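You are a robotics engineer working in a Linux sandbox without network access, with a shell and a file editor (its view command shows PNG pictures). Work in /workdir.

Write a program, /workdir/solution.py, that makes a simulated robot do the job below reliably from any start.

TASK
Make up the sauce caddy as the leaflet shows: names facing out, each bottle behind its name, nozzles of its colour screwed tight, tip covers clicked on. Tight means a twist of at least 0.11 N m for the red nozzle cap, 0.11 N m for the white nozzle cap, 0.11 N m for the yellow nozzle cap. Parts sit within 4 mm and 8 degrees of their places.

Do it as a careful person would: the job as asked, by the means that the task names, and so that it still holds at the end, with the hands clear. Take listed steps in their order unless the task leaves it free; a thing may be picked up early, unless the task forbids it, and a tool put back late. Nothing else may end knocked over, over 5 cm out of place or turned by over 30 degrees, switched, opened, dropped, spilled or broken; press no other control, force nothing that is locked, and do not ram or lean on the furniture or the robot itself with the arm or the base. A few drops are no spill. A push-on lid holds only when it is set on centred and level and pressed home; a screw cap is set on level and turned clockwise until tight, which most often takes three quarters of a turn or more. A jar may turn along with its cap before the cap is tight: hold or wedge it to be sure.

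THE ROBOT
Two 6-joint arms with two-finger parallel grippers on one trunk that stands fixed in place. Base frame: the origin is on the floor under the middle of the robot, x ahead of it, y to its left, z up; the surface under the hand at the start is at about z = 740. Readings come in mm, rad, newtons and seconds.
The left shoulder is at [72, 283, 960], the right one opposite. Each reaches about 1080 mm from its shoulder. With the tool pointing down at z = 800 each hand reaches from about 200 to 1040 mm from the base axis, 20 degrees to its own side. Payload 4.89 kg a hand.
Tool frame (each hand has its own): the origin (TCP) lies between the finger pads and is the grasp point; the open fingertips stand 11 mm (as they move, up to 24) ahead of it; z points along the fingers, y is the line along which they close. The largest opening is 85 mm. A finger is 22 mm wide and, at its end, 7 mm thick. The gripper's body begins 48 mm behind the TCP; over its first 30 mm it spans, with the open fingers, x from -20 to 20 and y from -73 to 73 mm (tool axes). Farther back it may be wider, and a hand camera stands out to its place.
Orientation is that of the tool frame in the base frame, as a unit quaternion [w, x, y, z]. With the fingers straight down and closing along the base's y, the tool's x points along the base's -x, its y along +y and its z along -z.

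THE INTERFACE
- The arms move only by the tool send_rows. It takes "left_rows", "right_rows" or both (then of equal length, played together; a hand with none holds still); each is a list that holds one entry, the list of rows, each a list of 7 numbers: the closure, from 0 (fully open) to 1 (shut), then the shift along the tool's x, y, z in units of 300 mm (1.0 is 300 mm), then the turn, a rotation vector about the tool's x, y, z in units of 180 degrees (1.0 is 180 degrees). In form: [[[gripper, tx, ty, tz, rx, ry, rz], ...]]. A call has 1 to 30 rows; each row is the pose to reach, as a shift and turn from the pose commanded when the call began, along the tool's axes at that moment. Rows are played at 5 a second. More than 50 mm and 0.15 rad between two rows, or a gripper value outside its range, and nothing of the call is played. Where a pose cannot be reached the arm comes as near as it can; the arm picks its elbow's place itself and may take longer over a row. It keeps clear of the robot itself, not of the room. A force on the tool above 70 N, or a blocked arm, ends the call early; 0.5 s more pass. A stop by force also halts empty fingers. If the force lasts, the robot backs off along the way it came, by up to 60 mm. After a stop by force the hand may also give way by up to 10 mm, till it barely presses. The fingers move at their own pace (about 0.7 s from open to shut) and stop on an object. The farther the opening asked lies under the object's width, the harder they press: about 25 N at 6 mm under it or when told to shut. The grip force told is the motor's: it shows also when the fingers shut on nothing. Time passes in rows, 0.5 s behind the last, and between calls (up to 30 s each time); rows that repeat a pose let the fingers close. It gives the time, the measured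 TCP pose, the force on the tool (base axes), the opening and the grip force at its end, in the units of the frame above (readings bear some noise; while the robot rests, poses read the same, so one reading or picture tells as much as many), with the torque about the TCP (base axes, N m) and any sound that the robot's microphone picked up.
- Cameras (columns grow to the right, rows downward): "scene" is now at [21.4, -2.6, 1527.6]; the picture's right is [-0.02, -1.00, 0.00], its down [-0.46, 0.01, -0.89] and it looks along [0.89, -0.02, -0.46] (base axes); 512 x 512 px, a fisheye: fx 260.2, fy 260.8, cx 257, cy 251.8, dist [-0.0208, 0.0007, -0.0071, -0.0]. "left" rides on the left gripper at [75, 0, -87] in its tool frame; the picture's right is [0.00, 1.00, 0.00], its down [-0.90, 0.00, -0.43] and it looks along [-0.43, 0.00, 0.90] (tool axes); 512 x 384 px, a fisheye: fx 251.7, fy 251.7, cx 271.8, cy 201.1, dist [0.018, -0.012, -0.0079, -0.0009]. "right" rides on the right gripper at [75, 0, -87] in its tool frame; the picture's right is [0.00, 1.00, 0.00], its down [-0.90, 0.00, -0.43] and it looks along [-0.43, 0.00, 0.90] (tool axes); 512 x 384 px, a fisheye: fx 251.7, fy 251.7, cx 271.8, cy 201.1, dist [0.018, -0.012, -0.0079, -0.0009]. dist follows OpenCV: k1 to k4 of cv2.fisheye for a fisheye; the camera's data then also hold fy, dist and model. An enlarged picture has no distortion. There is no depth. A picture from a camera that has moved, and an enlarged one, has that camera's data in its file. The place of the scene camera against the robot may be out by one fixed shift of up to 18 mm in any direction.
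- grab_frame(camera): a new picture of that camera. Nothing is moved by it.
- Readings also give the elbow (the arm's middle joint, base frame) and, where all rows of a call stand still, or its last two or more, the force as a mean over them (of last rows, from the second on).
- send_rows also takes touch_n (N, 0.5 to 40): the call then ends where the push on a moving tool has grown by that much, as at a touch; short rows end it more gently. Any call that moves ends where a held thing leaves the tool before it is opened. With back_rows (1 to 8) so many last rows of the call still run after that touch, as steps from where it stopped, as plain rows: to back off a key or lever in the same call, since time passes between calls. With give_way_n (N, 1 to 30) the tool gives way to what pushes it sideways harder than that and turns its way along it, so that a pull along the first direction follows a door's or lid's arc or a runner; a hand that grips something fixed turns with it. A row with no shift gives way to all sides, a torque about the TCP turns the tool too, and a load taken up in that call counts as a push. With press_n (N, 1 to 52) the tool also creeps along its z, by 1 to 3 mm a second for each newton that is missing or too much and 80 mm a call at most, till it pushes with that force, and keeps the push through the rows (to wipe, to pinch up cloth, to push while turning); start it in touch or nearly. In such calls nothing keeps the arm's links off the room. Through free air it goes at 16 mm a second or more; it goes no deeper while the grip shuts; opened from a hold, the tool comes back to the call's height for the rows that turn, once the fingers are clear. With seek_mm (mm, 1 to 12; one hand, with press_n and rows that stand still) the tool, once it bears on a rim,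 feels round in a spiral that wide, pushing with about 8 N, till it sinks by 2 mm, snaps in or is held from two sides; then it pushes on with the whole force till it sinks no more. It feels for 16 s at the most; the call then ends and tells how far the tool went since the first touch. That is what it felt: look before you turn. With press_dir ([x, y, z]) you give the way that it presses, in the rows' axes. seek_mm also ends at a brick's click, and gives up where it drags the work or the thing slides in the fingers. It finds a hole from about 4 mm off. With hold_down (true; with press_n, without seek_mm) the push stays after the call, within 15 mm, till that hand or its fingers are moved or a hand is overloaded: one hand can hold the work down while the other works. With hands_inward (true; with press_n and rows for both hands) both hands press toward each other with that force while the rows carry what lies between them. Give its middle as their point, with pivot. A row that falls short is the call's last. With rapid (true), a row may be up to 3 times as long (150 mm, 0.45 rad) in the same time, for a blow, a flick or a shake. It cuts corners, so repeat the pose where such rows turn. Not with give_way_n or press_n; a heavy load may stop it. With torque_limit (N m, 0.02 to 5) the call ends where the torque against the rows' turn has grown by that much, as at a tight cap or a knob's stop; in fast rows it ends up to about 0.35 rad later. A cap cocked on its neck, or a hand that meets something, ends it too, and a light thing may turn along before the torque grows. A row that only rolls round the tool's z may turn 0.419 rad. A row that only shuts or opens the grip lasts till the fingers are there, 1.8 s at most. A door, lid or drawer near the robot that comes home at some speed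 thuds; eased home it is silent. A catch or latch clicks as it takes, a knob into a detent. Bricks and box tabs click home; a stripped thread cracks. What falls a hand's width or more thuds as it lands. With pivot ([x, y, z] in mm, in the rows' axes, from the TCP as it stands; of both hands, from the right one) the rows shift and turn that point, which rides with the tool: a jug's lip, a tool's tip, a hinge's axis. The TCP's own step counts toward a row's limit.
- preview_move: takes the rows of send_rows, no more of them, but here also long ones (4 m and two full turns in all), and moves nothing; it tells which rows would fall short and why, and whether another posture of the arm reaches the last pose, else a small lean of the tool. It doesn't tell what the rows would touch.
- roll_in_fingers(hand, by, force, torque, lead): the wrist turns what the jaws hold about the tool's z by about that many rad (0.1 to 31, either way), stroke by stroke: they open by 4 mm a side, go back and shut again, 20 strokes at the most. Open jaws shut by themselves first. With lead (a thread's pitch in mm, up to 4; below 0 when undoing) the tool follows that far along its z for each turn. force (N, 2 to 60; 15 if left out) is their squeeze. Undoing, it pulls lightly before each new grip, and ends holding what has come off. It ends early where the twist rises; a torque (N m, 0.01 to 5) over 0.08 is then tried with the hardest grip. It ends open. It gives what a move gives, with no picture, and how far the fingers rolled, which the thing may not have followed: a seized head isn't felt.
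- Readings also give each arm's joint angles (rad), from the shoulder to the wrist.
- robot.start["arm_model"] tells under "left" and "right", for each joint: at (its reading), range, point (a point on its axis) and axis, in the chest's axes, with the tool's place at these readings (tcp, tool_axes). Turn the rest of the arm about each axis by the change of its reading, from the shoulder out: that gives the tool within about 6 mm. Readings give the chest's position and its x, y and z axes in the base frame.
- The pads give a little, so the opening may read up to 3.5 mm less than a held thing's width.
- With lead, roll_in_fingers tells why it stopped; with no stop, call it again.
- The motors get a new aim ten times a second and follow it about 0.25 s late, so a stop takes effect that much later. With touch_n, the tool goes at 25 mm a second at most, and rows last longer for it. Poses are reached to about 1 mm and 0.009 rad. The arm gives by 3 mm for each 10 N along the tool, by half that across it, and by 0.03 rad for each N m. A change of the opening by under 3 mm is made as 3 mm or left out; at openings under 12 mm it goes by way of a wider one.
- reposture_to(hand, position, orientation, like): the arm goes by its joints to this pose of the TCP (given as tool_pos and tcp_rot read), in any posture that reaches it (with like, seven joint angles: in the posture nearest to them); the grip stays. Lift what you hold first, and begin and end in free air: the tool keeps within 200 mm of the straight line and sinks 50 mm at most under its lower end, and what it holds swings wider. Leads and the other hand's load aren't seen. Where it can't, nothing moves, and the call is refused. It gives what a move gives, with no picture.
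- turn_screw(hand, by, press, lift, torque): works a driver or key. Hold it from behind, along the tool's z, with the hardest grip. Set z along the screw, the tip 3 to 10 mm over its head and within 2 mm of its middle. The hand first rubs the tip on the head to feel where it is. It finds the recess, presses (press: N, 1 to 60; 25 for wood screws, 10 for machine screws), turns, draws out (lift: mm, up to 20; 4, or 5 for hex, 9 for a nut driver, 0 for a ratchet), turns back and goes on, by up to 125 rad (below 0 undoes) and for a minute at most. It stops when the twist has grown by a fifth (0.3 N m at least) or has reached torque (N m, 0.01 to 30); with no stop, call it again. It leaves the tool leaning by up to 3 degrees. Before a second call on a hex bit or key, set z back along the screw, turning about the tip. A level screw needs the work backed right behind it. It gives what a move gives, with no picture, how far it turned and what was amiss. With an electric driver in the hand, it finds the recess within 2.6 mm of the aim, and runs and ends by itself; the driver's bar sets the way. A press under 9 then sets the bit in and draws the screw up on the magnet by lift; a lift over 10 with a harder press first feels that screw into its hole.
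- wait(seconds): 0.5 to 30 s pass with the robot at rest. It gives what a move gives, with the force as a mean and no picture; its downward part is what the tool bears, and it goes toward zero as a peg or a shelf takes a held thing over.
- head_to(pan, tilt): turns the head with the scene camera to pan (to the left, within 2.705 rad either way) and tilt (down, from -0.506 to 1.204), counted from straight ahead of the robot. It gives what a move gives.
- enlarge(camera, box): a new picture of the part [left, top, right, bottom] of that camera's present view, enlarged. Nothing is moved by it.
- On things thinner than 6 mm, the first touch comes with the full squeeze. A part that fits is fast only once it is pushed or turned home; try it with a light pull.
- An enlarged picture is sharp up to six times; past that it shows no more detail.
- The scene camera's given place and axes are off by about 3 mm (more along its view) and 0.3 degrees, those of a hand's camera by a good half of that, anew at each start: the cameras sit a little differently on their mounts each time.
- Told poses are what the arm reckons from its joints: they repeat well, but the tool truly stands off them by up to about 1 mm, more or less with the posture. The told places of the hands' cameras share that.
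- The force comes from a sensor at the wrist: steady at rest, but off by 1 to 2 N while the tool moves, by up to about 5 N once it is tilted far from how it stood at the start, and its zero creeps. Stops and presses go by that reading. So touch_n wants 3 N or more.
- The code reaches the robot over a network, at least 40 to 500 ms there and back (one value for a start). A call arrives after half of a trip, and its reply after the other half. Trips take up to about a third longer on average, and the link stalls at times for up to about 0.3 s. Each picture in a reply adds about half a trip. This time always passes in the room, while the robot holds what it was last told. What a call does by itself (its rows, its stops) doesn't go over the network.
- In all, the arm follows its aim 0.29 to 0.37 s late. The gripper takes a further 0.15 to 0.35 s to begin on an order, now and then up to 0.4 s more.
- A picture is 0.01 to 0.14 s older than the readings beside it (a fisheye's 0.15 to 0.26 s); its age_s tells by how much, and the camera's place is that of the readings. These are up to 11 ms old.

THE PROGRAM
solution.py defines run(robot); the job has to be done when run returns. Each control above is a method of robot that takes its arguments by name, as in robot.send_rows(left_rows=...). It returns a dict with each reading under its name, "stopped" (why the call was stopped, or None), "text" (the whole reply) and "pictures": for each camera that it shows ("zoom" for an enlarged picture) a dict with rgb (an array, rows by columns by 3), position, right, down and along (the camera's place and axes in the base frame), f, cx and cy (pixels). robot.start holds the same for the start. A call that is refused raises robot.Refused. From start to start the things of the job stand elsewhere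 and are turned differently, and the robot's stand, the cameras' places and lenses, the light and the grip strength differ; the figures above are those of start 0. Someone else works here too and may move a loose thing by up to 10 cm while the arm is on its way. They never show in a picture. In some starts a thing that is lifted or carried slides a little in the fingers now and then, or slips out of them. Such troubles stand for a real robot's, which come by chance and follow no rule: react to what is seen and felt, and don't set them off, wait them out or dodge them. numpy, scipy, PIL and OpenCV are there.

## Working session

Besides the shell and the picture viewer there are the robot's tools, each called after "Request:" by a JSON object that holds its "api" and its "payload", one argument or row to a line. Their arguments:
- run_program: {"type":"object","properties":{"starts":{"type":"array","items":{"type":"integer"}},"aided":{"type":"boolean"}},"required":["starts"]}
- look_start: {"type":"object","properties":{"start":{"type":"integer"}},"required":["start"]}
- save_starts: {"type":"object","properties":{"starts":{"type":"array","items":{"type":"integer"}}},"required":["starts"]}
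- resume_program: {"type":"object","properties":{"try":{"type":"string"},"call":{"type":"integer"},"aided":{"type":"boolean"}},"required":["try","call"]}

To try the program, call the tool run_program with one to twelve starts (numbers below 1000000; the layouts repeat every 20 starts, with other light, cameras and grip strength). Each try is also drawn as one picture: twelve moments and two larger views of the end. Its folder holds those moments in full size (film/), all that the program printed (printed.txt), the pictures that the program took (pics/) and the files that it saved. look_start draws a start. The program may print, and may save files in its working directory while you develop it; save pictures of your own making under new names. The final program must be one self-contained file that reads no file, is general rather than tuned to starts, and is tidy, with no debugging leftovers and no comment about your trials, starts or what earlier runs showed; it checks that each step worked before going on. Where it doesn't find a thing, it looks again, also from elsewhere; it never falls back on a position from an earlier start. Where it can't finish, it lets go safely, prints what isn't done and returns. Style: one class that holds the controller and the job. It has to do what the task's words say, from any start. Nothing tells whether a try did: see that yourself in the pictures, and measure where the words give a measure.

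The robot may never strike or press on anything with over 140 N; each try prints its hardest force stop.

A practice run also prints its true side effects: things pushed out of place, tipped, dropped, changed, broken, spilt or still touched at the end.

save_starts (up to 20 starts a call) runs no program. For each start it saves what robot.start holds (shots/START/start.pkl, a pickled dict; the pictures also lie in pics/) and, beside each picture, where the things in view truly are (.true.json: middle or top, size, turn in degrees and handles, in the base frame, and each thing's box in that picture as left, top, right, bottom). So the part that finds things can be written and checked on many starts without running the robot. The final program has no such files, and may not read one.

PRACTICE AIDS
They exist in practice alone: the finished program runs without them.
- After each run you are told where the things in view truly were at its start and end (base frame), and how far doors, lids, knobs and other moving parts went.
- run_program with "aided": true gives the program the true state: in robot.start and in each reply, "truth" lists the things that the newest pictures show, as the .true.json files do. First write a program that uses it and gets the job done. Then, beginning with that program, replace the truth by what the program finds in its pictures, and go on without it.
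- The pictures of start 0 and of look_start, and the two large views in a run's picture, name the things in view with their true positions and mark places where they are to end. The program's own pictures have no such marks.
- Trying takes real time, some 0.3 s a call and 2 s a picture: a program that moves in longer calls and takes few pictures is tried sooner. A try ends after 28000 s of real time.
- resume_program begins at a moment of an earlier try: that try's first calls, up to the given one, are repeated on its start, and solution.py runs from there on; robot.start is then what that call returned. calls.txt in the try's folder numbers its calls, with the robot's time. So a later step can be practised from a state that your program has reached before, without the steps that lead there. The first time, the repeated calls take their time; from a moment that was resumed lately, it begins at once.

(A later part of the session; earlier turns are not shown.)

```bash
cd /workdir; ls -R runs/002_start3; cat runs/002_start3/calls.txt; head -c 3500 runs/002_start3/printed.txt
```

```text
runs/002_start3:
calls.txt
film
film.png
pics
printed.txt
solution.py

runs/002_start3/film:
00_0s.png
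01_0s.png
02_0s.png
03_4s.png
04_4s.png
05_4s.png
06_4s.png
07_4s.png
08_4s.png
09_4s.png
10_4s.png
11_4s.png

runs/002_start3/pics:
000_left.json
000_left.png
000_right.json
000_right.png
000_scene.json
000_scene.png
003_scene.json
003_scene.png
004_zoom.json
004_zoom.png
005_zoom.json
005_zoom.png
006_zoom.json
006_zoom.png
1 2.5 s send_rows
2 3.8 s head_to
3 3.9 s grab_frame
4 4.0 s enlarge
5 4.1 s enlarge
6 4.2 s enlarge
['Refused', 'start']
[{'name': 'sauce caddy', 'centre': [626.0, -2.0, 764.0], 'size': [230.0, 90.0, 49.0], 'yaw': -94.0, 'tilt': 0, 'foot_top_z': [740.0, 789.0]}, {'name': 'name strip', 'centre': [711.0, -317.0, 775.0], 'size': [208.0, 4.0, 55.0], 'yaw': -89.0, 'tilt': 0, 'foot_top_z': [748.0, 803.0]}, {'name': 'red sauce bottle', 'centre': [606.0, 443.0, 811.0], 'size': [50.0, 50.0, 142.0], 'yaw': 31.0, 'tilt': 0, 'foot_top_z': [740.0, 882.0]}, {'name': 'white sauce bottle', 'centre': [477.0, 114.0, 811.0], 'size': [50.0, 50.0, 142.0], 'yaw': 0.0, 'tilt': 0, 'foot_top_z': [740.0, 882.0]}, {'name': 'yellow sauce bottle', 'centre': [744.0, 308.0, 811.0], 'size': [50.0, 50.0, 142.0], 'yaw': -96.0, 'tilt': 0, 'foot_top_z': [740.0, 882.0]}, {'name': 'red nozzle cap', 'centre': [439.0, -397.0, 763.0], 'size': [42.0, 42.0, 47.0], 'yaw': -45.0, 'tilt': 0, 'foot_top_z': [740.0, 787.0]}, {'name': 'red tip cover', 'centre': [522.0, -376.0, 747.0], 'size': [14.0, 14.0, 19.0], 'yaw': -63.0, 'tilt': 90, 'foot_top_z': [740.0, 754.0]}, {'name': 'white nozzle cap', 'centre': [437.0, -7.0, 763.0], 'size': [42.0, 42.0, 47.0], 'yaw': 31.0, 'tilt': 0, 'foot_top_z': [740.0, 787.0]}, {'name': 'white tip cover', 'centre': [572.0, -194.0, 747.0], 'size': [14.0, 14.0, 19.0], 'yaw': -54.0, 'tilt': 90, 'foot_top_z': [740.0, 754.0]}, {'name': 'yellow nozzle cap', 'centre': [783.0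, -191.0, 763.0], 'size': [42.0, 42.0, 47.0], 'yaw': 135.0, 'tilt': 0, 'foot_top_z': [740.0, 787.0]}, {'name': 'yellow tip cover', 'centre': [651.0, -276.0, 747.0], 'size': [14.0, 14.0, 19.0], 'yaw': -96.0, 'tilt': 90, 'foot_top_z': [740.0, 754.0]}, {'name': 'drying rest', 'centre': [711.0, -317.0, 753.0], 'size': [130.0, 50.0, 26.0], 'yaw': -89.0, 'tilt': 0, 'foot_top_z': [740.0, 766.0]}, {'name': 'leaflet', 'centre': [985.0, -181.0, 873.0], 'size': [420.0, 193.0, 265.0], 'yaw': -90.0, 'tilt': 0, 'foot_top_z': [740.0, 1005.0]}]
time_s: 2.5
left_tool_pos: [585.5, 185.1, 1088.4]
left_tcp_rot: [0.0, 0.0, 1.0, 0.0]
left_contact_force: [0.0, 0.2, -0.1]
left_ft_torque: [-0.03, -0.02, 0.01]
left_grip_width: 85.2
left_grip_force: 0.0
left_joint angles: [0.185, 0.168, 0.0, 1.527, 1.695, 1.571, 0.185]
left_elbow: [129.0, 399.9, 1378.8]
right_tool_pos: [618.8, -609.0, 1147.4]
right_tcp_rot: [0.0, 0.0, 1.0, 0.0]
right_contact_force: [0.3, -0.2, 0.4]
right_ft_torque: [0.02, 0.06, 0.01]
right_grip_width: 85.2
right_grip_force: 0.0
right_joint angles: [-0.555, 0.195, 0.0, 1.344, 1.539, 1.571, -0.555]
right_elbow: [134.2, -458.0, 1377.1]
right joints allow a turn about the tool's z of: [3.491, -2.443]
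chest position: [0.2, -0.1, 959.9]
chest axes: [[1.0, -0.0001, 0.0], [0.0001, 1.0, 0.0], [0.0, 0.0, 1.0]]
head pan, tilt: [0.328, 0.637]
dict_keys(['stopped', 'text', 'time_s', 'left_tool_pos', 'left_tcp_rot', 'left_contact_force', 'left_ft_torque', 'left_grip_width', 'left_grip_force', 'left_joint angles', 'left_elbow', 'right_tool_pos', 'right_tcp_rot', 'right_contact_force', 'right_ft_torque', 'right_grip_width', 'right_grip_force', 'right_joint angles', 'right_elbow', "right joints allow a turn about the tool's z of", 'chest position', 'chest axes', 'head pan, tilt', 'truth', 'pictures']) dict_keys([])
time_s: 3.8
left_tool_pos: [585.4, 185.4, 1088.4]
left_tcp_rot: [0.0, 0.0, 1.0, 0.0]
left_contact_force: [-0.2, -0.4, 0.0]
left_ft_torque: [0.06, -0.03, 0.0]
left_grip_width: 85.2
left_grip_force: 0.0
left_joint angles: [0.185, 0.168, 0.0, 1.527, 1.695, 1.571, 0.185]
left_elbow: [128.2, 400.1, 1379.0]
rig
```

View /workdir/runs/002_start3/pics/004_zoom.png

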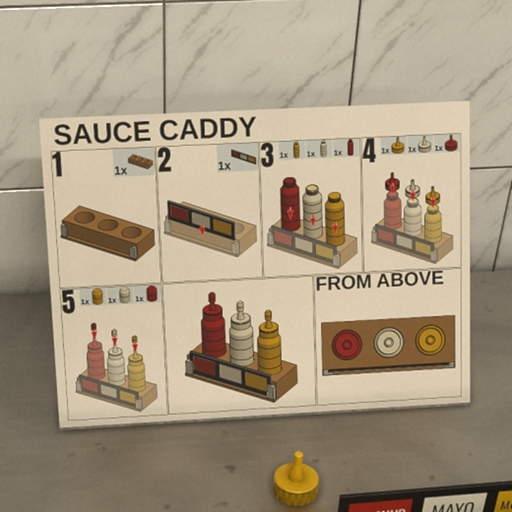

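View /workdir/runs/002_start3/pics/005_zoom.png

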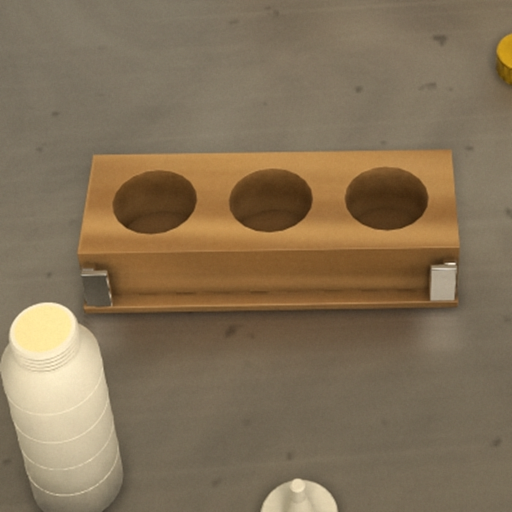

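View /workdir/runs/002_start3/pics/006_zoom.png

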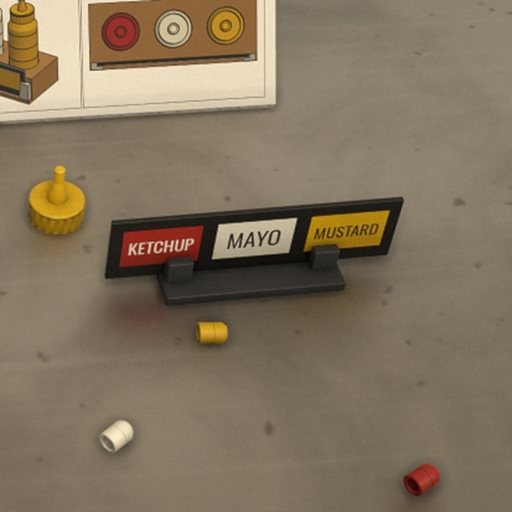

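View /workdir/runs/002_start3/film.png

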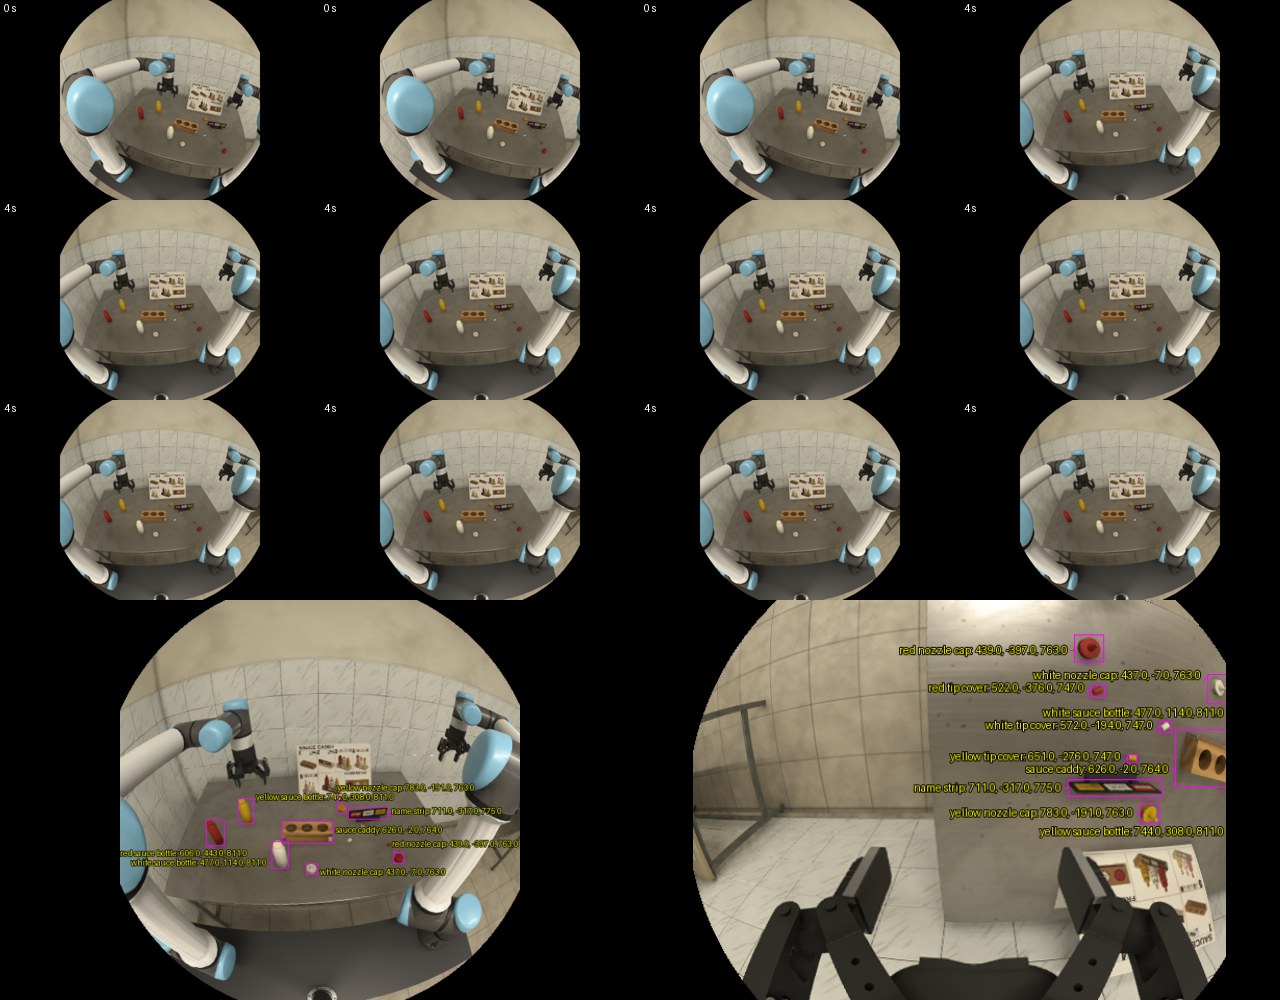

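```bash
cd /workdir; mkdir -p dev; cat > dev/lib0.py <<'E'
import numpy as np, cv2, pickle
from scipy.spatial.transform import Rotation as Rot
def proj(p,P):
    d=np.atleast_2d(np.array(P,float))-p['position']
    x,y,z=d@p['right'],d@p['down'],d@p['along']
    if 'dist' not in p:
        return np.stack([p['cx']+p['f']*x/z,p['cy']+p['f']*y/z],-1)
    r=np.hypot(x,y)+1e-9; th=np.arctan2(r,z); k=p['dist']
    td=th*(1+k[0]*th**2+k[1]*th**4+k[2]*th**6+k[3]*th**8)
    return np.stack([p['cx']+p['f']*td*x/r,p['cy']+p['fy']*td*y/r],-1)
def down(yaw,tilt=0):
    # yaw 0: camera on the robot's side
    return Rot.from_euler('z',yaw,degrees=True).as_matrix()@np.diag([-1.,1,-1])@Rot.from_euler('y',tilt,degrees=True).as_matrix()
class B:
    def __init__(s,robot):
        s.r=robot; s.last=robot.start; s.g={'left':0,'right':0}; s.T={}
        s.upd(robot.start)
        for h in s.g:
            if robot.start[h+'_grip_force']>3: s.g[h]=1
    def upd(s,r):
        if 'left_tool_pos' in r: s.last=r
        for t in r.get('truth',[]) or []: s.T[t['name']]=t
        return r
    def pose(s,h):
        q=s.last[h+'_tcp_rot']
        return np.array(s.last[h+'_tool_pos']),Rot.from_quat([q[1],q[2],q[3],q[0]]).as_matrix()
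    def rel(s,h,d,rv=(0,0,0),g=None,step=40,astep=.14,hold=0,**k):
        if g is not None: s.g[h]=g
        d=np.array(d,float); rv=np.array(rv,float)
        n=int(max(1,np.ceil(np.linalg.norm(d)/step),np.ceil(np.linalg.norm(rv)/astep)))
        assert n+hold<=30,n
        rows=[[float(s.g[h]),*map(float,d*min(i,n)/n/300),*map(float,rv*min(i,n)/n/np.pi)] for i in range(1,n+1+hold)]
        r=s.upd(s.r.send_rows(**{h+'_rows':[rows]},**k))
        if r['stopped']: print('STOP',r['stopped'])
        return r
    def go(s,h,p,R=None,fine=False,**k):
        for i in range(3 if fine else 1):
            p0,R0=s.pose(h)
            if R is None: R=R0
            d=R0.T@(np.array(p)-p0); rv=Rot.from_matrix(R0.T@R).as_rotvec()
            if i and np.linalg.norm(d)<.25 and np.linalg.norm(rv)<.004: break
            r=s.rel(h,d,rv,**k)
        return r
    def shift(s,h,d,**k):
        return s.rel(h,s.pose(h)[1].T@np.array(d,float),**k)
    def grip(s,h,g,hold=2): return s.rel(h,[0,0,0],g=g,hold=hold)
    def grab(s,c):
        s.pic=s.upd(s.r.grab_frame(camera=c))['pictures'][c]; return s.pic
    def zoom(s,c,P,half):
        u,v=proj(s.pic,P)[0]; H,W=s.pic['rgb'].shape[:2]
        return s.upd(s.r.enlarge(camera=c,box=[float(max(0,u-half)),float(max(0,v-half)),float(min(W,u+half)),float(min(H,v+half))]))['pictures']['zoom']
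    def say(s,tag,h):
        r=s.last
        extra=[l for l in r['text'].split('\n') if not l.startswith(('left_','right_','chest','head','time_s'))]
        print(tag,r['time_s'],r[h+'_tool_pos'],r[h+'_tcp_rot'],'F',r[h+'_contact_force'],'T',r[h+'_ft_torque'],'w',r[h+'_grip_width'],r[h+'_grip_force'],'q',r[h+'_joint angles'],extra)
    def c(s,n): return np.array(s.T[n]['centre'])
E
cat > dev/e1.py <<'E'
def run(robot):
    b=B(robot); h='right'
    b.go('left',[600,450,1100])
    c=b.c('sauce caddy'); yaw=b.T['sauce caddy']['yaw']+90
    ax=np.array([np.cos(np.radians(yaw-90)),np.sin(np.radians(yaw-90)),0]); fr=np.array([-np.cos(np.radians(yaw)),-np.sin(np.radians(yaw)),0])
    R=down(yaw,25.5)
    def cam_at(P,R): return np.array(P)-R@np.array([75,0,-87])
    # straight above the caddy
    b.go(h,cam_at(c+[0,0,300],R),R,fine=True); b.say('a',h)
    b.grab(h); b.zoom(h,c,130)
    # above the right clip
    P=c+ax*108+fr*40
    b.go(h,cam_at(P+[0,0,190],R),R,fine=True); b.say('b',h)
    b.grab(h); b.zoom(h,P+[0,0,10],42)
    P=c-ax*108+fr*40
    b.go(h,cam_at(P+[0,0,300],R),R,fine=True)
    b.grab(h); b.zoom(h,P+[0,0,10],42)
    # from the side
    R=down(yaw+90,-20)
    P=c+ax*108+fr*40
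    b.go(h,[600,-250,1000],R)
    b.go(h,cam_at(P+ax*170+[0,0,110],R),R); b.say('c',h)
    b.grab(h); b.zoom(h,P,42)
    b.go(h,[600,-250,1000],R)
    # strip, cap, cover from a low angle
    R=down(0,-30)
    P=b.c('name strip')
    b.go(h,[600,-250,1000],R)
    b.go(h,cam_at(P+[-260,0,130],R),R); b.say('d',h)
    b.grab(h); b.zoom(h,P,100); b.zoom(h,b.c('yellow tip cover'),30); b.zoom(h,b.c('yellow nozzle cap'),30)
    b.grip(h,1); b.say('shut',h); b.grab(h)
E
cat dev/lib0.py dev/e1.py > solution.py
```

```text
(no output)
```

Request:
{"api": "run_program", "payload": {
  "starts": [3],
  "aided": true
}}

```text
start 3: the program ran to its end; ended at 30 s after 29 calls; force stops 0; side effects: none; picture: runs/003_start3/film.png
truly, at the start (base frame, mm): sauce caddy middle [626.0, -2.0, 764.0], turned -94.0 degrees; name strip middle [711.0, -317.0, 775.0], turned -89.0 degrees; red sauce bottle middle [606.0, 443.0, 811.0], turned 31.0 degrees; white sauce bottle middle [477.0, 114.0, 811.0], turned 0.0 degrees; yellow sauce bottle middle [744.0, 308.0, 811.0], turned -96.0 degrees; red nozzle cap middle [439.0, -397.0, 763.0], turned -45.0 degrees; red tip cover middle [522.0, -376.0, 747.0], turned -63.0 degrees; white nozzle cap middle [437.0, -7.0, 763.0], turned 31.0 degrees; white tip cover middle [572.0, -194.0, 747.0], turned -54.0 degrees; yellow nozzle cap middle [783.0, -191.0, 763.0], turned 135.0 degrees; yellow tip cover middle [651.0, -276.0, 747.0], turned -96.0 degrees; drying rest middle [711.0, -317.0, 753.0], turned -89.0 degrees; leaflet middle [985.0, -181.0, 873.0], turned -90.0 degrees
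truly, at the end (base frame, mm): sauce caddy middle [626.0, -2.0, 764.0], turned -94.0 degrees; name strip middle [711.0, -317.0, 775.0], turned -89.0 degrees; red sauce bottle middle [606.0, 443.0, 811.0], turned 31.0 degrees; white sauce bottle middle [477.0, 114.0, 811.0], turned 0.0 degrees; yellow sauce bottle middle [744.0, 308.0, 811.0], turned -96.0 degrees; red nozzle cap middle [439.0, -397.0, 763.0], turned -45.0 degrees; red tip cover middle [522.0, -376.0, 747.0], turned -63.0 degrees; white nozzle cap middle [437.0, -7.0, 763.0], turned 31.0 degrees; white tip cover middle [572.0, -194.0, 747.0], turned -54.0 degrees; yellow nozzle cap middle [783.0, -191.0, 763.0], turned 135.0 degrees; yellow tip cover middle [651.0, -276.0, 747.0], turned -96.0 degrees; drying rest middle [711.0, -317.0, 753.0], turned -89.0 degrees; leaflet middle [985.0, -181.0, 873.0], turned -90.0 degrees
a 6.8 [656.3, -3.9, 953.1] [-0.22, 0.036, 0.975, 0.006] F [-0.5, -0.5, 0.9] T [0.05, -0.12, 0.01] w 85.2 0.0 q [0.363, 0.843, 0.0, 0.806, 1.243, 1.393, 0.4] ["right joints allow a turn about the tool's z of: [2.618, -3.316]"]
b 10.4 [609.6, -108.3, 842.9] [-0.223, 0.035, 0.974, 0.007] F [-0.4, 0.3, 0.6] T [-0.04, -0.11, 0.07] w 85.2 0.0 q [0.25, 0.695, 0.0, 1.363, 1.628, 1.436, 0.293] ["right joints allow a turn about the tool's z of: [2.618, -3.316]"]
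c 20.2 [573.6, -176.9, 818.1] [0.125, -0.671, 0.721, 0.118] F [0.9, -1.5, 0.9] T [0.15, 0.13, 0.05] w 85.2 0.0 q [0.054, 0.417, 0.0, 2.053, 2.512, 1.229, -1.438] ["right joints allow a turn about the tool's z of: [4.363, -1.571]"]
d 27.0 [560.8, -317.3, 868.1] [0.262, -0.004, 0.965, -0.001] F [2.2, 0.1, -1.1] T [0.01, 0.19, -0.04] w 85.2 0.2 q [-0.084, 0.236, 0.0, 2.421, 3.187, 1.529, -0.079] ["right joints allow a turn about the tool's z of: [3.142, -2.967]"]
shut 29.6 [560.6, -317.2, 867.8] [0.262, -0.004, 0.965, -0.001] F [2.1, 0.1, -1.0] T [0.02, 0.19, -0.04] w 0.0 16.3 q [-0.082, 0.237, 0.0, 2.421, 3.187, 1.531, -0.079] ["right joints allow a turn about the tool's z of: [3.142, -2.967]"]
```

```bash
cd /workdir; ls runs/003_start3/pics | grep png | tr '\n' ' '; cat > mont.py <<'E'
import sys,cv2,numpy as np,os
out=sys.argv[1]; cols=int(sys.argv[2]); sz=int(sys.argv[3]); fs=sys.argv[4:]
ims=[]
for f in fs:
    im=cv2.imread(f); h,w=im.shape[:2]; s=sz/max(h,w)
    im=cv2.resize(im,(round(w*s),round(h*s)),interpolation=cv2.INTER_AREA if s<1 else cv2.INTER_CUBIC)
    cv2.putText(im,os.path.basename(f)[:-4],(3,13),0,0.45,(255,255,0),1)
    ims.append(im)
H=max(i.shape[0] for i in ims); W=max(i.shape[1] for i in ims)
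ims=[cv2.copyMakeBorder(i,0,H-i.shape[0],0,W-i.shape[1],cv2.BORDER_CONSTANT) for i in ims]
while len(ims)%cols: ims.append(ims[0]*0)
cv2.imwrite(out,np.vstack([np.hstack(ims[i:i+cols]) for i in range(0,len(ims),cols)]))
E
python3 mont.py v/m.png 3 512 $(ls runs/003_start3/pics/*zoom.png) $(ls runs/003_start3/pics/*right.png | tail -2)
```

```text
000_left.png 000_right.png 000_scene.png 006_right.png 007_zoom.png 011_right.png 012_zoom.png 017_right.png 018_zoom.png 022_right.png 023_zoom.png 028_right.png 029_zoom.png 030_zoom.png 031_zoom.png 033_right.png 
```

View /workdir/v/m.png

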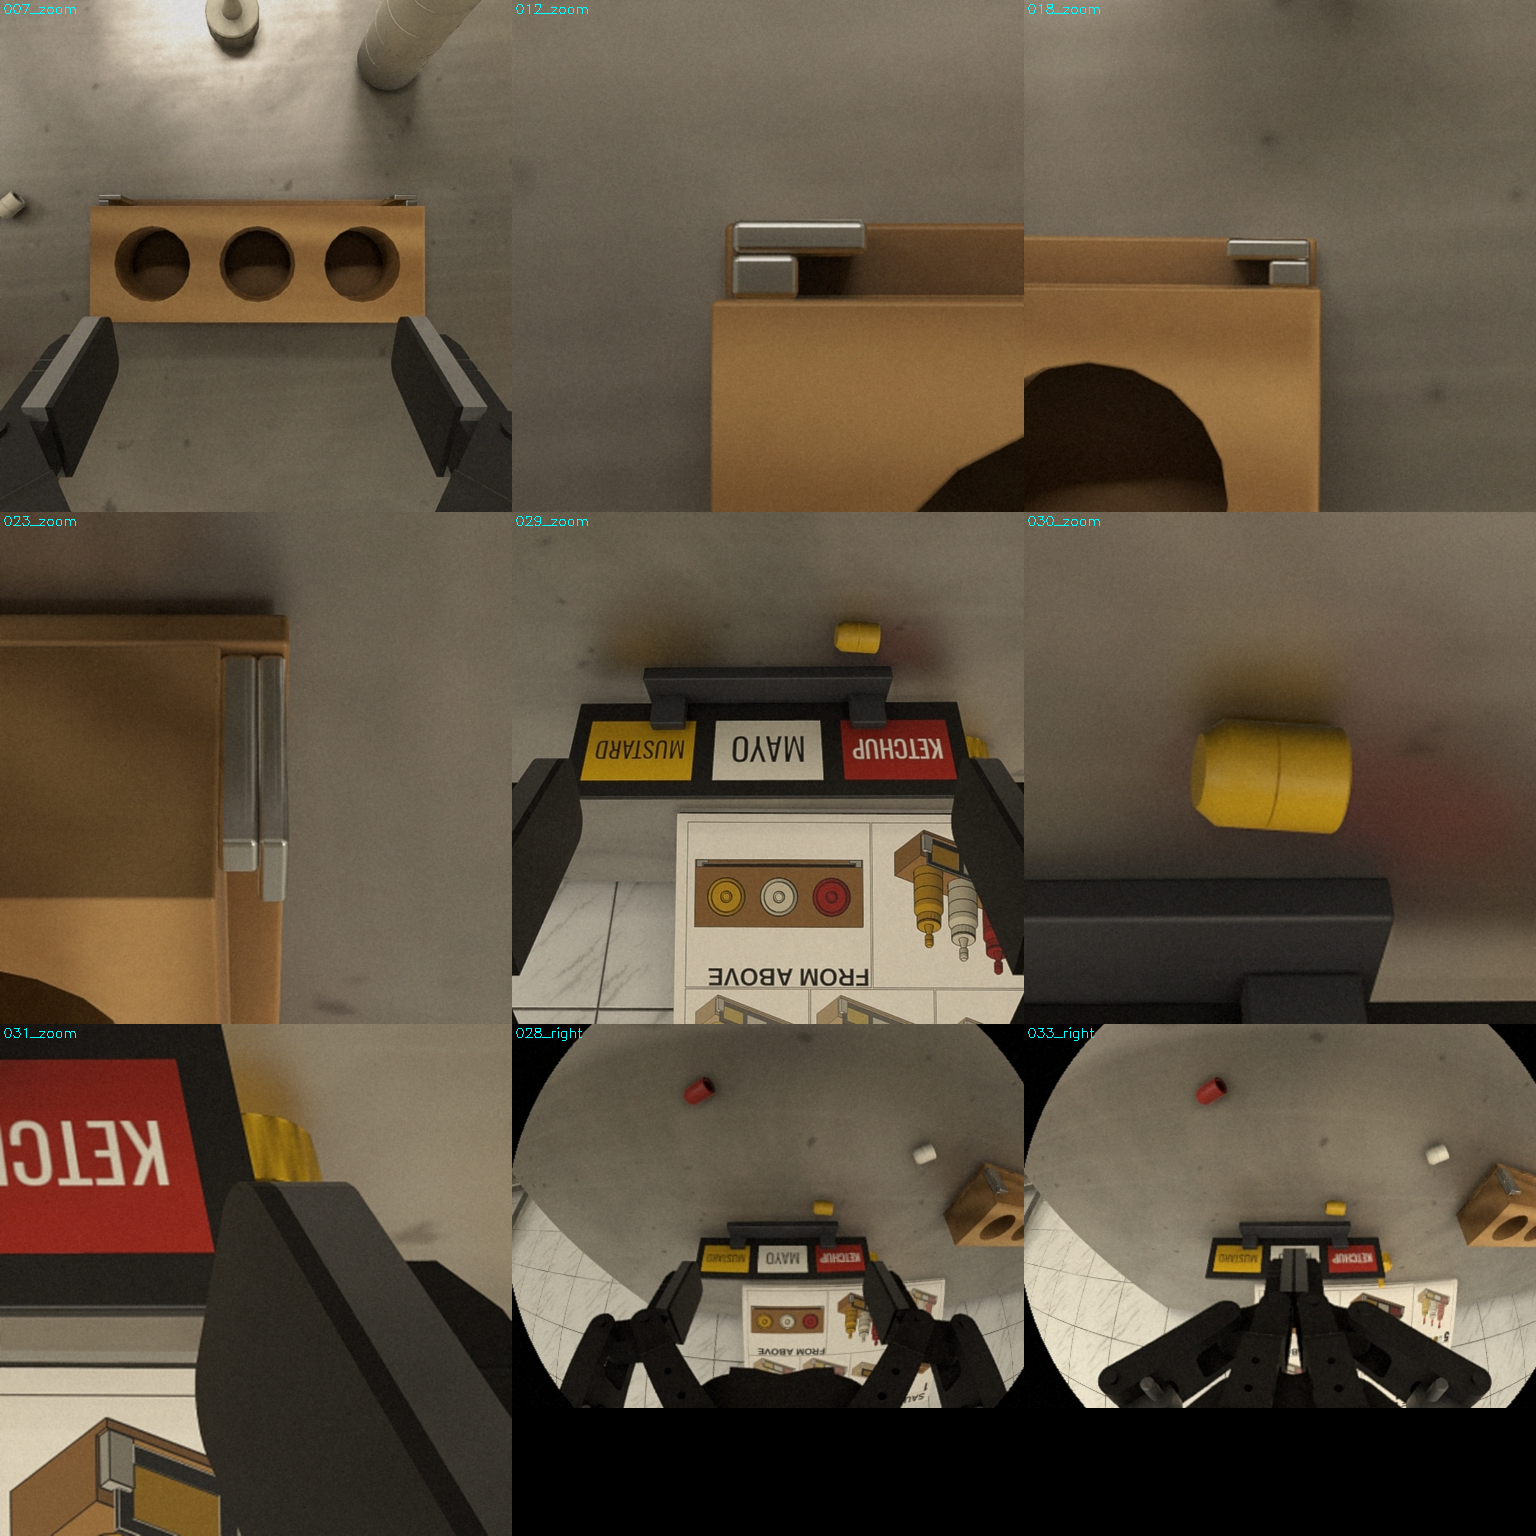

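```bash
cd /workdir; cat > dev/tools.py <<'E'
import json,cv2,numpy as np,sys
sys.path.insert(0,'/workdir/dev')
from lib0 import proj
def load(f):
    f=f[:-4] if f.endswith('.png') else f
    p={k:(np.array(v) if isinstance(v,list) else v) for k,v in json.load(open(f+'.json')).items()}
    p['rgb']=cv2.imread(f+'.png')[...,::-1].copy(); return p
def ortho(p,o,a,b,ra,rb,s,grid=10):
    A,Bb=np.meshgrid(np.arange(ra[0],ra[1],1/s),np.arange(rb[0],rb[1],1/s))
    P=np.array(o)+A[...,None]*np.array(a)+Bb[...,None]*np.array(b)
    uv=proj(p,P.reshape(-1,3)).reshape(*A.shape,2).astype(np.float32)
    im=cv2.remap(p['rgb'],uv[...,0],uv[...,1],cv2.INTER_CUBIC)
    if grid:
        for x in range(int(np.ceil(ra[0]/grid))*grid,int(ra[1]),grid):
            X=int((x-ra[0])*s); im[::4,X]=(0,255,255); cv2.putText(im,str(x),(X+1,10),0,.33,(0,255,255),1)
        for y in range(int(np.ceil(rb[0]/grid))*grid,int(rb[1]),grid):
            Y=int((y-rb[0])*s); im[Y,::4]=(0,255,255); cv2.putText(im,str(y),(1,Y+10),0,.33,(0,255,255),1)
    return im
def ray(p,uv):
    uv=np.atleast_2d(np.array(uv,float))
    x=(uv[:,0]-p['cx'])/p['f']; y=(uv[:,1]-p['cy'])/p.get('fy',p['f'])
    if 'dist' in p:
        td=np.hypot(x,y); th=td.copy(); k=p['dist']
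        for _ in range(10): th=td/(1+k[0]*th**2+k[1]*th**4+k[2]*th**6+k[3]*th**8)
        s=np.sin(th)/np.maximum(td,1e-9); d=np.stack([x*s,y*s,np.cos(th)],-1)
    else: d=np.stack([x,y,np.ones_like(x)],-1)
    d=d@np.array([p['right'],p['down'],p['along']]); return d/np.linalg.norm(d,axis=1,keepdims=True)
def hit(p,uv,o,n):
    d=ray(p,uv); t=((np.array(o)-p['position'])@np.array(n))/(d@np.array(n)); return p['position']+d*t[:,None]
def save(f,im): cv2.imwrite(f,im[...,::-1])
E
python3 - <<'E'
import sys; sys.path.insert(0,'dev')
from tools import *
D='runs/003_start3/pics/'
a=np.radians(-94); ax=np.array([np.cos(a),np.sin(a),0]); bk=np.array([-ax[1],ax[0],0]); z=np.array([0,0,1.])
c=np.array([626,-2,740.])
def loc(P): return np.round((P-c)@np.array([ax,bk,z]).T,2)
p=load(D+'007_zoom'); print({k:v for k,v in p.items() if k!='rgb'})
print('top corners',loc(hit(p,[[91,207],[424,206],[90,321],[425,322]],c+49*z,z)))
print('holes',loc(hit(p,[[114.5,264],[190,264],[220,264],[295,264],[324.5,264],[400,264],[257,226],[257,302]],c+49*z,z)))
p=load(D+'012_zoom')
print('block',loc(hit(p,[[712-512,298]],c+49*z,z)))
for zz in (36,38,40): print(zz,loc(hit(p,[[733-512,221],[866-512,221],[866-512,252],[733-512,254],[798-512,254],[798-512,297]],c+zz*z,z)).tolist())
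p=load(D+'023_zoom')
print('side',loc(hit(p,[[288,616-512],[288,641-512],[215,898-512]],c+115*ax,ax)),loc(hit(p,[[288,655-512],[288,841-512],[259,841-512],[222,841-512]],c+113.5*ax,ax)))
p=load(D+'029_zoom')
a=np.radians(-89); sx=np.array([np.cos(a),np.sin(a),0]); sb=np.array([-sx[1],sx[0],0])
im=ortho(p,np.array([711,-317,740])-2*sb,sx,-z,(-115,115),(-75,5),5)
p=load(D+'030_zoom')
a=np.radians(-96+0); 
P=hit(p,[[1191-1024,773-512],[1352-1024,783-512],[1270-1024,722-512],[1266-1024,830-512]],[0,0,747],z); print(P)
save('v/m.png',im)
E
```

```text
{'position': array([ 6.2580e+02, -4.0000e-01,  1.0633e+03]), 'right': array([ 0.0733,  0.9973, -0.0033]), 'down': array([ 9.973e-01, -7.320e-02, -3.000e-04]), 'along': array([-6.0e-04, -3.4e-03, -1.0e+00]), 'f': 406.8, 'cx': 257.0, 'cy': 255.2, 'age_s': 0.156}
top corners [[ 111.33  -33.35   49.  ]
 [-113.21  -33.14   49.  ]
 [ 112.27   43.61   49.  ]
 [-113.6    44.97   49.  ]]
holes [[ 95.58   5.19  49.  ]
 [ 44.58   5.37  49.  ]
 [ 24.34   5.44  49.  ]
 [-26.23   5.61  49.  ]
 [-46.11   5.68  49.  ]
 [-96.93   5.86  49.  ]
 [ -0.71 -20.1   49.  ]
 [ -0.53  31.14  49.  ]]
block [[113.97 -35.25  49.  ]]
36 [[112.09, -44.02, 36.0], [96.42, -43.96, 36.0], [96.44, -40.31, 36.0], [112.1, -40.13, 36.0], [104.45, -40.1, 36.0], [104.46, -35.04, 36.0]]
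38 [[112.02, -43.96, 38.0], [96.53, -43.9, 38.0], [96.55, -40.29, 38.0], [112.03, -40.12, 38.0], [104.46, -40.09, 38.0], [104.48, -35.08, 38.0]]
40 [[111.95, -43.9, 40.0], [96.64, -43.85, 40.0], [96.66, -40.28, 40.0], [111.97, -40.1, 40.0], [104.48, -40.08, 40.0], [104.5, -35.13, 40.0]]
side [[115.   -44.52   5.17]
 [115.   -44.44   9.62]
 [115.   -34.9   48.58]] [[113.5  -44.44  10.93]
 [113.5  -43.93  40.05]
 [113.5  -40.27  40.04]
 [113.5  -35.59  40.01]]
[[ 651.02131921 -286.81629161  747.        ]
 [ 652.98076204 -265.09117249  747.        ]
 [ 640.39677272 -277.76783319  747.        ]
 [ 663.62457521 -275.16024478  747.        ]]
```

View /workdir/v/m.png

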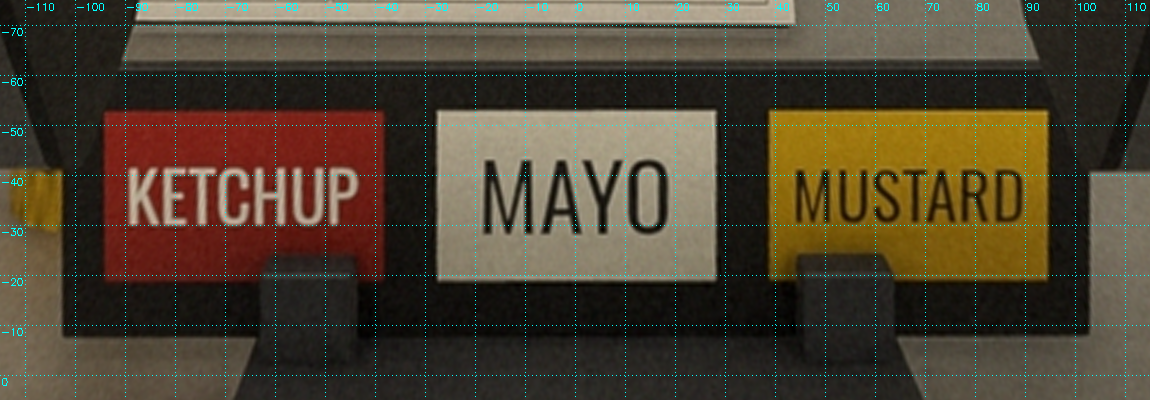

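```bash
cd /workdir; cat >> dev/lib0.py <<'E'
    def peek(s,c,P,rad):
        p0,R0=s.pose(c); st=s.r.start['pictures'][c]
        if not hasattr(s,'mount'): s.mount={}
        cam=dict(st); cam['position']=p0+R0@np.array([75,0,-87.]); cam['right']=R0[:,1]; cam['down']=R0@np.array([-.9026,0,-.4305]); cam['along']=R0@np.array([-.4305,0,.9026])
        s.pic=cam
        half=max(42,st['f']*np.arctan(rad/np.linalg.norm(np.array(P)-cam['position'])))
        return s.zoom(c,P,half)
    def view(s,h,P,dist,yaw,tilt=0,off=0,**k):
        R=down(yaw,tilt); a=np.radians(25.5-off)
        v=R@np.array([-np.sin(a),0,np.cos(a)])
        p=np.array(P)-v*dist-R@np.array([75,0,-87.])
        s.go(h,p,R,hold=1,**k)
E
cat > dev/e2.py <<'E'
def run(robot):
    b=B(robot)
    b.go('left',[600,500,1100])
    c=b.c('sauce caddy')+[0,0,25]
    for h,yaws in (('right',[0,90,-90,0]),('left',[0,90,-90,0])):
        for yaw,tilt,d in [(0,0,330),(0,25,260),(90,0,300),(45,25,400),(-45,0,380),(-90,15,300),(0,-15,330)]:
            b.view(h,c,d,yaw,tilt,off=10); b.peek(h,c,135); b.say('v',h)
        if h=='right':
            b.go(h,[600,-250,1050],down(0))
            P=b.c('red nozzle cap')
            b.view(h,P,170,-90,-25,off=10); b.peek(h,P,30); b.say('cap',h)
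            b.view(h,P,200,-90,25,off=10); b.peek(h,P,30)
            P=b.c('red tip cover')
            b.view(h,P,160,-63,25,off=10); b.peek(h,P,20)
            b.view(h,P,150,27,-20,off=10); b.peek(h,P,20)
            b.view(h,P,150,27,25,off=10); b.peek(h,P,20)
            b.go(h,[600,-500,1100],down(0))
    b.go(h,[500,300,1050],down(0))
    P=b.c('yellow sauce bottle')
    b.view(h,P+[0,0,20],250,0,-45,off=15); b.peek(h,P,90); b.peek(h,P+[0,0,60],30); b.peek(h,P-[0,0,60],30); b.say('bot',h)
    b.view(h,P+[0,0,71],200,0,0,off=0);b.peek(h,P+[0,0,71],30)
E
cat dev/lib0.py dev/e2.py > solution.py
```

```text
(no output)
```

Request:
{"api": "run_program", "payload": {
  "starts": [3],
  "aided": true
}}

```text
start 3: the program ran to its end; ended at 69 s after 48 calls; force stops 0; side effects: none; picture: runs/004_start3/film.png
truly, at the start (base frame, mm): sauce caddy middle [626.0, -2.0, 764.0], turned -94.0 degrees; name strip middle [711.0, -317.0, 775.0], turned -89.0 degrees; red sauce bottle middle [606.0, 443.0, 811.0], turned 31.0 degrees; white sauce bottle middle [477.0, 114.0, 811.0], turned 0.0 degrees; yellow sauce bottle middle [744.0, 308.0, 811.0], turned -96.0 degrees; red nozzle cap middle [439.0, -397.0, 763.0], turned -45.0 degrees; red tip cover middle [522.0, -376.0, 747.0], turned -63.0 degrees; white nozzle cap middle [437.0, -7.0, 763.0], turned 31.0 degrees; white tip cover middle [572.0, -194.0, 747.0], turned -54.0 degrees; yellow nozzle cap middle [783.0, -191.0, 763.0], turned 135.0 degrees; yellow tip cover middle [651.0, -276.0, 747.0], turned -96.0 degrees; drying rest middle [711.0, -317.0, 753.0], turned -89.0 degrees; leaflet middle [985.0, -181.0, 873.0], turned -90.0 degrees
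truly, at the end (base frame, mm): sauce caddy middle [626.0, -2.0, 764.0], turned -94.0 degrees; name strip middle [711.0, -317.0, 775.0], turned -89.0 degrees; red sauce bottle middle [606.0, 443.0, 811.0], turned 31.0 degrees; white sauce bottle middle [477.0, 114.0, 811.0], turned 0.0 degrees; yellow sauce bottle middle [744.0, 308.0, 811.0], turned -96.0 degrees; red nozzle cap middle [439.0, -397.0, 763.0], turned -45.0 degrees; red tip cover middle [522.0, -376.0, 747.0], turned -63.0 degrees; white nozzle cap middle [437.0, -7.0, 763.0], turned 31.0 degrees; white tip cover middle [572.0, -194.0, 747.0], turned -54.0 degrees; yellow nozzle cap middle [783.0, -191.0, 763.0], turned 135.0 degrees; yellow tip cover middle [651.0, -276.0, 747.0], turned -96.0 degrees; drying rest middle [711.0, -317.0, 753.0], turned -89.0 degrees
 -49.4, 985.1] [-0.092, 0.702, 0.7, 0.094] F [1.3, -0.9, 0.7] T [0.09, 0.19, 0.05] w 85.2 0.0 q [0.288, 0.396, 0.0, 1.543, 2.019, 1.319, 1.873] ["right joints allow a turn about the tool's z of: [1.047, -4.887]"]
v 22.3 [553.4, -1.8, 1008.9] [0.129, -0.001, 0.992, -0.002] F [1.0, -0.6, -0.4] T [0.11, 0.13, 0.02] w 85.2 0.0 q [0.546, 0.298, 0.0, 1.653, 2.171, 1.705, 0.529] ["right joints allow a turn about the tool's z of: [2.443, -3.491]"]
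cap 27.9 [437.5, -392.3, 846.5] [0.152, 0.691, 0.689, -0.155] F [0.2, 1.7, 0.8] T [-0.13, 0.0, 0.02] w 85.2 0.1 q [-0.009, 0.11, 0.0, 2.402, 2.51, 2.009, 1.564] ["right joints allow a turn about the tool's z of: [1.396, -4.538]"]
v 44.4 [612.1, -2.1, 1019.9] [0.0, 0.0, 1.0, 0.001] F [-0.3, 0.0, 0.4] T [-0.01, -0.02, -0.01] w 85.2 0.0 q [0.459, 0.483, 0.0, 1.278, 1.759, 1.571, 0.459] ["left joints allow a turn about the tool's z of: [3.491, -2.443]"]
v 46.3 [700.8, -2.1, 934.8] [-0.216, 0.001, 0.976, -0.001] F [0.8, -0.3, 0.5] T [0.09, 0.09, -0.03] w 85.2 0.1 q [0.36, 1.012, 0.0, 0.534, 1.136, 1.421, 0.326] ["left joints allow a turn about the tool's z of: [3.316, -2.618]"]
v 49.7 [625.9, -7.4, 991.5] [-0.001, -0.707, 0.707, -0.001] F [0.5, -0.4, -0.2] T [0.06, 0.09, -0.03] w 85.2 0.1 q [0.456, 0.532, 0.0, 1.279, 1.81, 1.569, 2.026] ["left joints allow a turn about the tool's z of: [5.061, -0.873]"]
v 52.2 [693.9, 66.8, 1073.5] [-0.198, -0.375, 0.902, -0.083] F [0.3, -0.2, -0.2] T [0.01, 0.04, -0.03] w 85.2 0.1 q [0.202, 0.656, 0.0, 0.862, 1.271, 1.211, 0.944] ["left joints allow a turn about the tool's z of: [4.014, -2.094]"]
v 55.7 [608.1, 17.1, 1067.8] [-0.003, 0.384, 0.924, 0.001] F [0.0, -0.5, 0.3] T [0.07, 0.01, 0.0] w 85.2 0.0 q [0.436, 0.431, 0.0, 1.23, 1.656, 1.573, -0.351] ["left joints allow a turn about the tool's z of: [2.618, -3.316]"]
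v 57.9 [625.0, -49.5, 986.0] [-0.091, 0.701, 0.701, 0.094] F [0.0, -0.4, 0.6] T [0.05, 0.02, -0.01] w 85.2 0.1 q [0.583, 0.709, 0.0, 0.988, 1.552, 1.791, -0.974] ["left joints allow a turn about the tool's z of: [2.094, -4.014]"]
v 61.4 [554.3, -2.0, 1008.9] [0.129, 0.0, 0.992, 0.0] F [-0.6, -0.7, 0.3] T [0.05, -0.08, 0.02] w 85.2 0.0 q [0.55, 0.304, 0.0, 1.644, 2.169, 1.703, 0.534] ["left joints allow a turn about the tool's z of: [3.491, -2.443]"]
bot 66.0 [653.2, 308.3, 963.6] [0.382, 0.0, 0.924, 0.001] F [-1.5, -0.2, 0.5] T [-0.15, -0.1, 0.05] w 85.2 0.0 q [-0.052, 0.244, 0.0, 2.231, 3.257, 1.536, -0.038] ["left joints allow a turn about the tool's z of: [2.967, -2.967]"]
```

```bash
cd /workdir; Z=($(ls runs/004_start3/pics/*zoom.png)); echo ${#Z[@]}; python3 mont.py v/m.png 3 480 ${Z[@]:7:5} ${Z[@]:19:4}
```

```text
23
```

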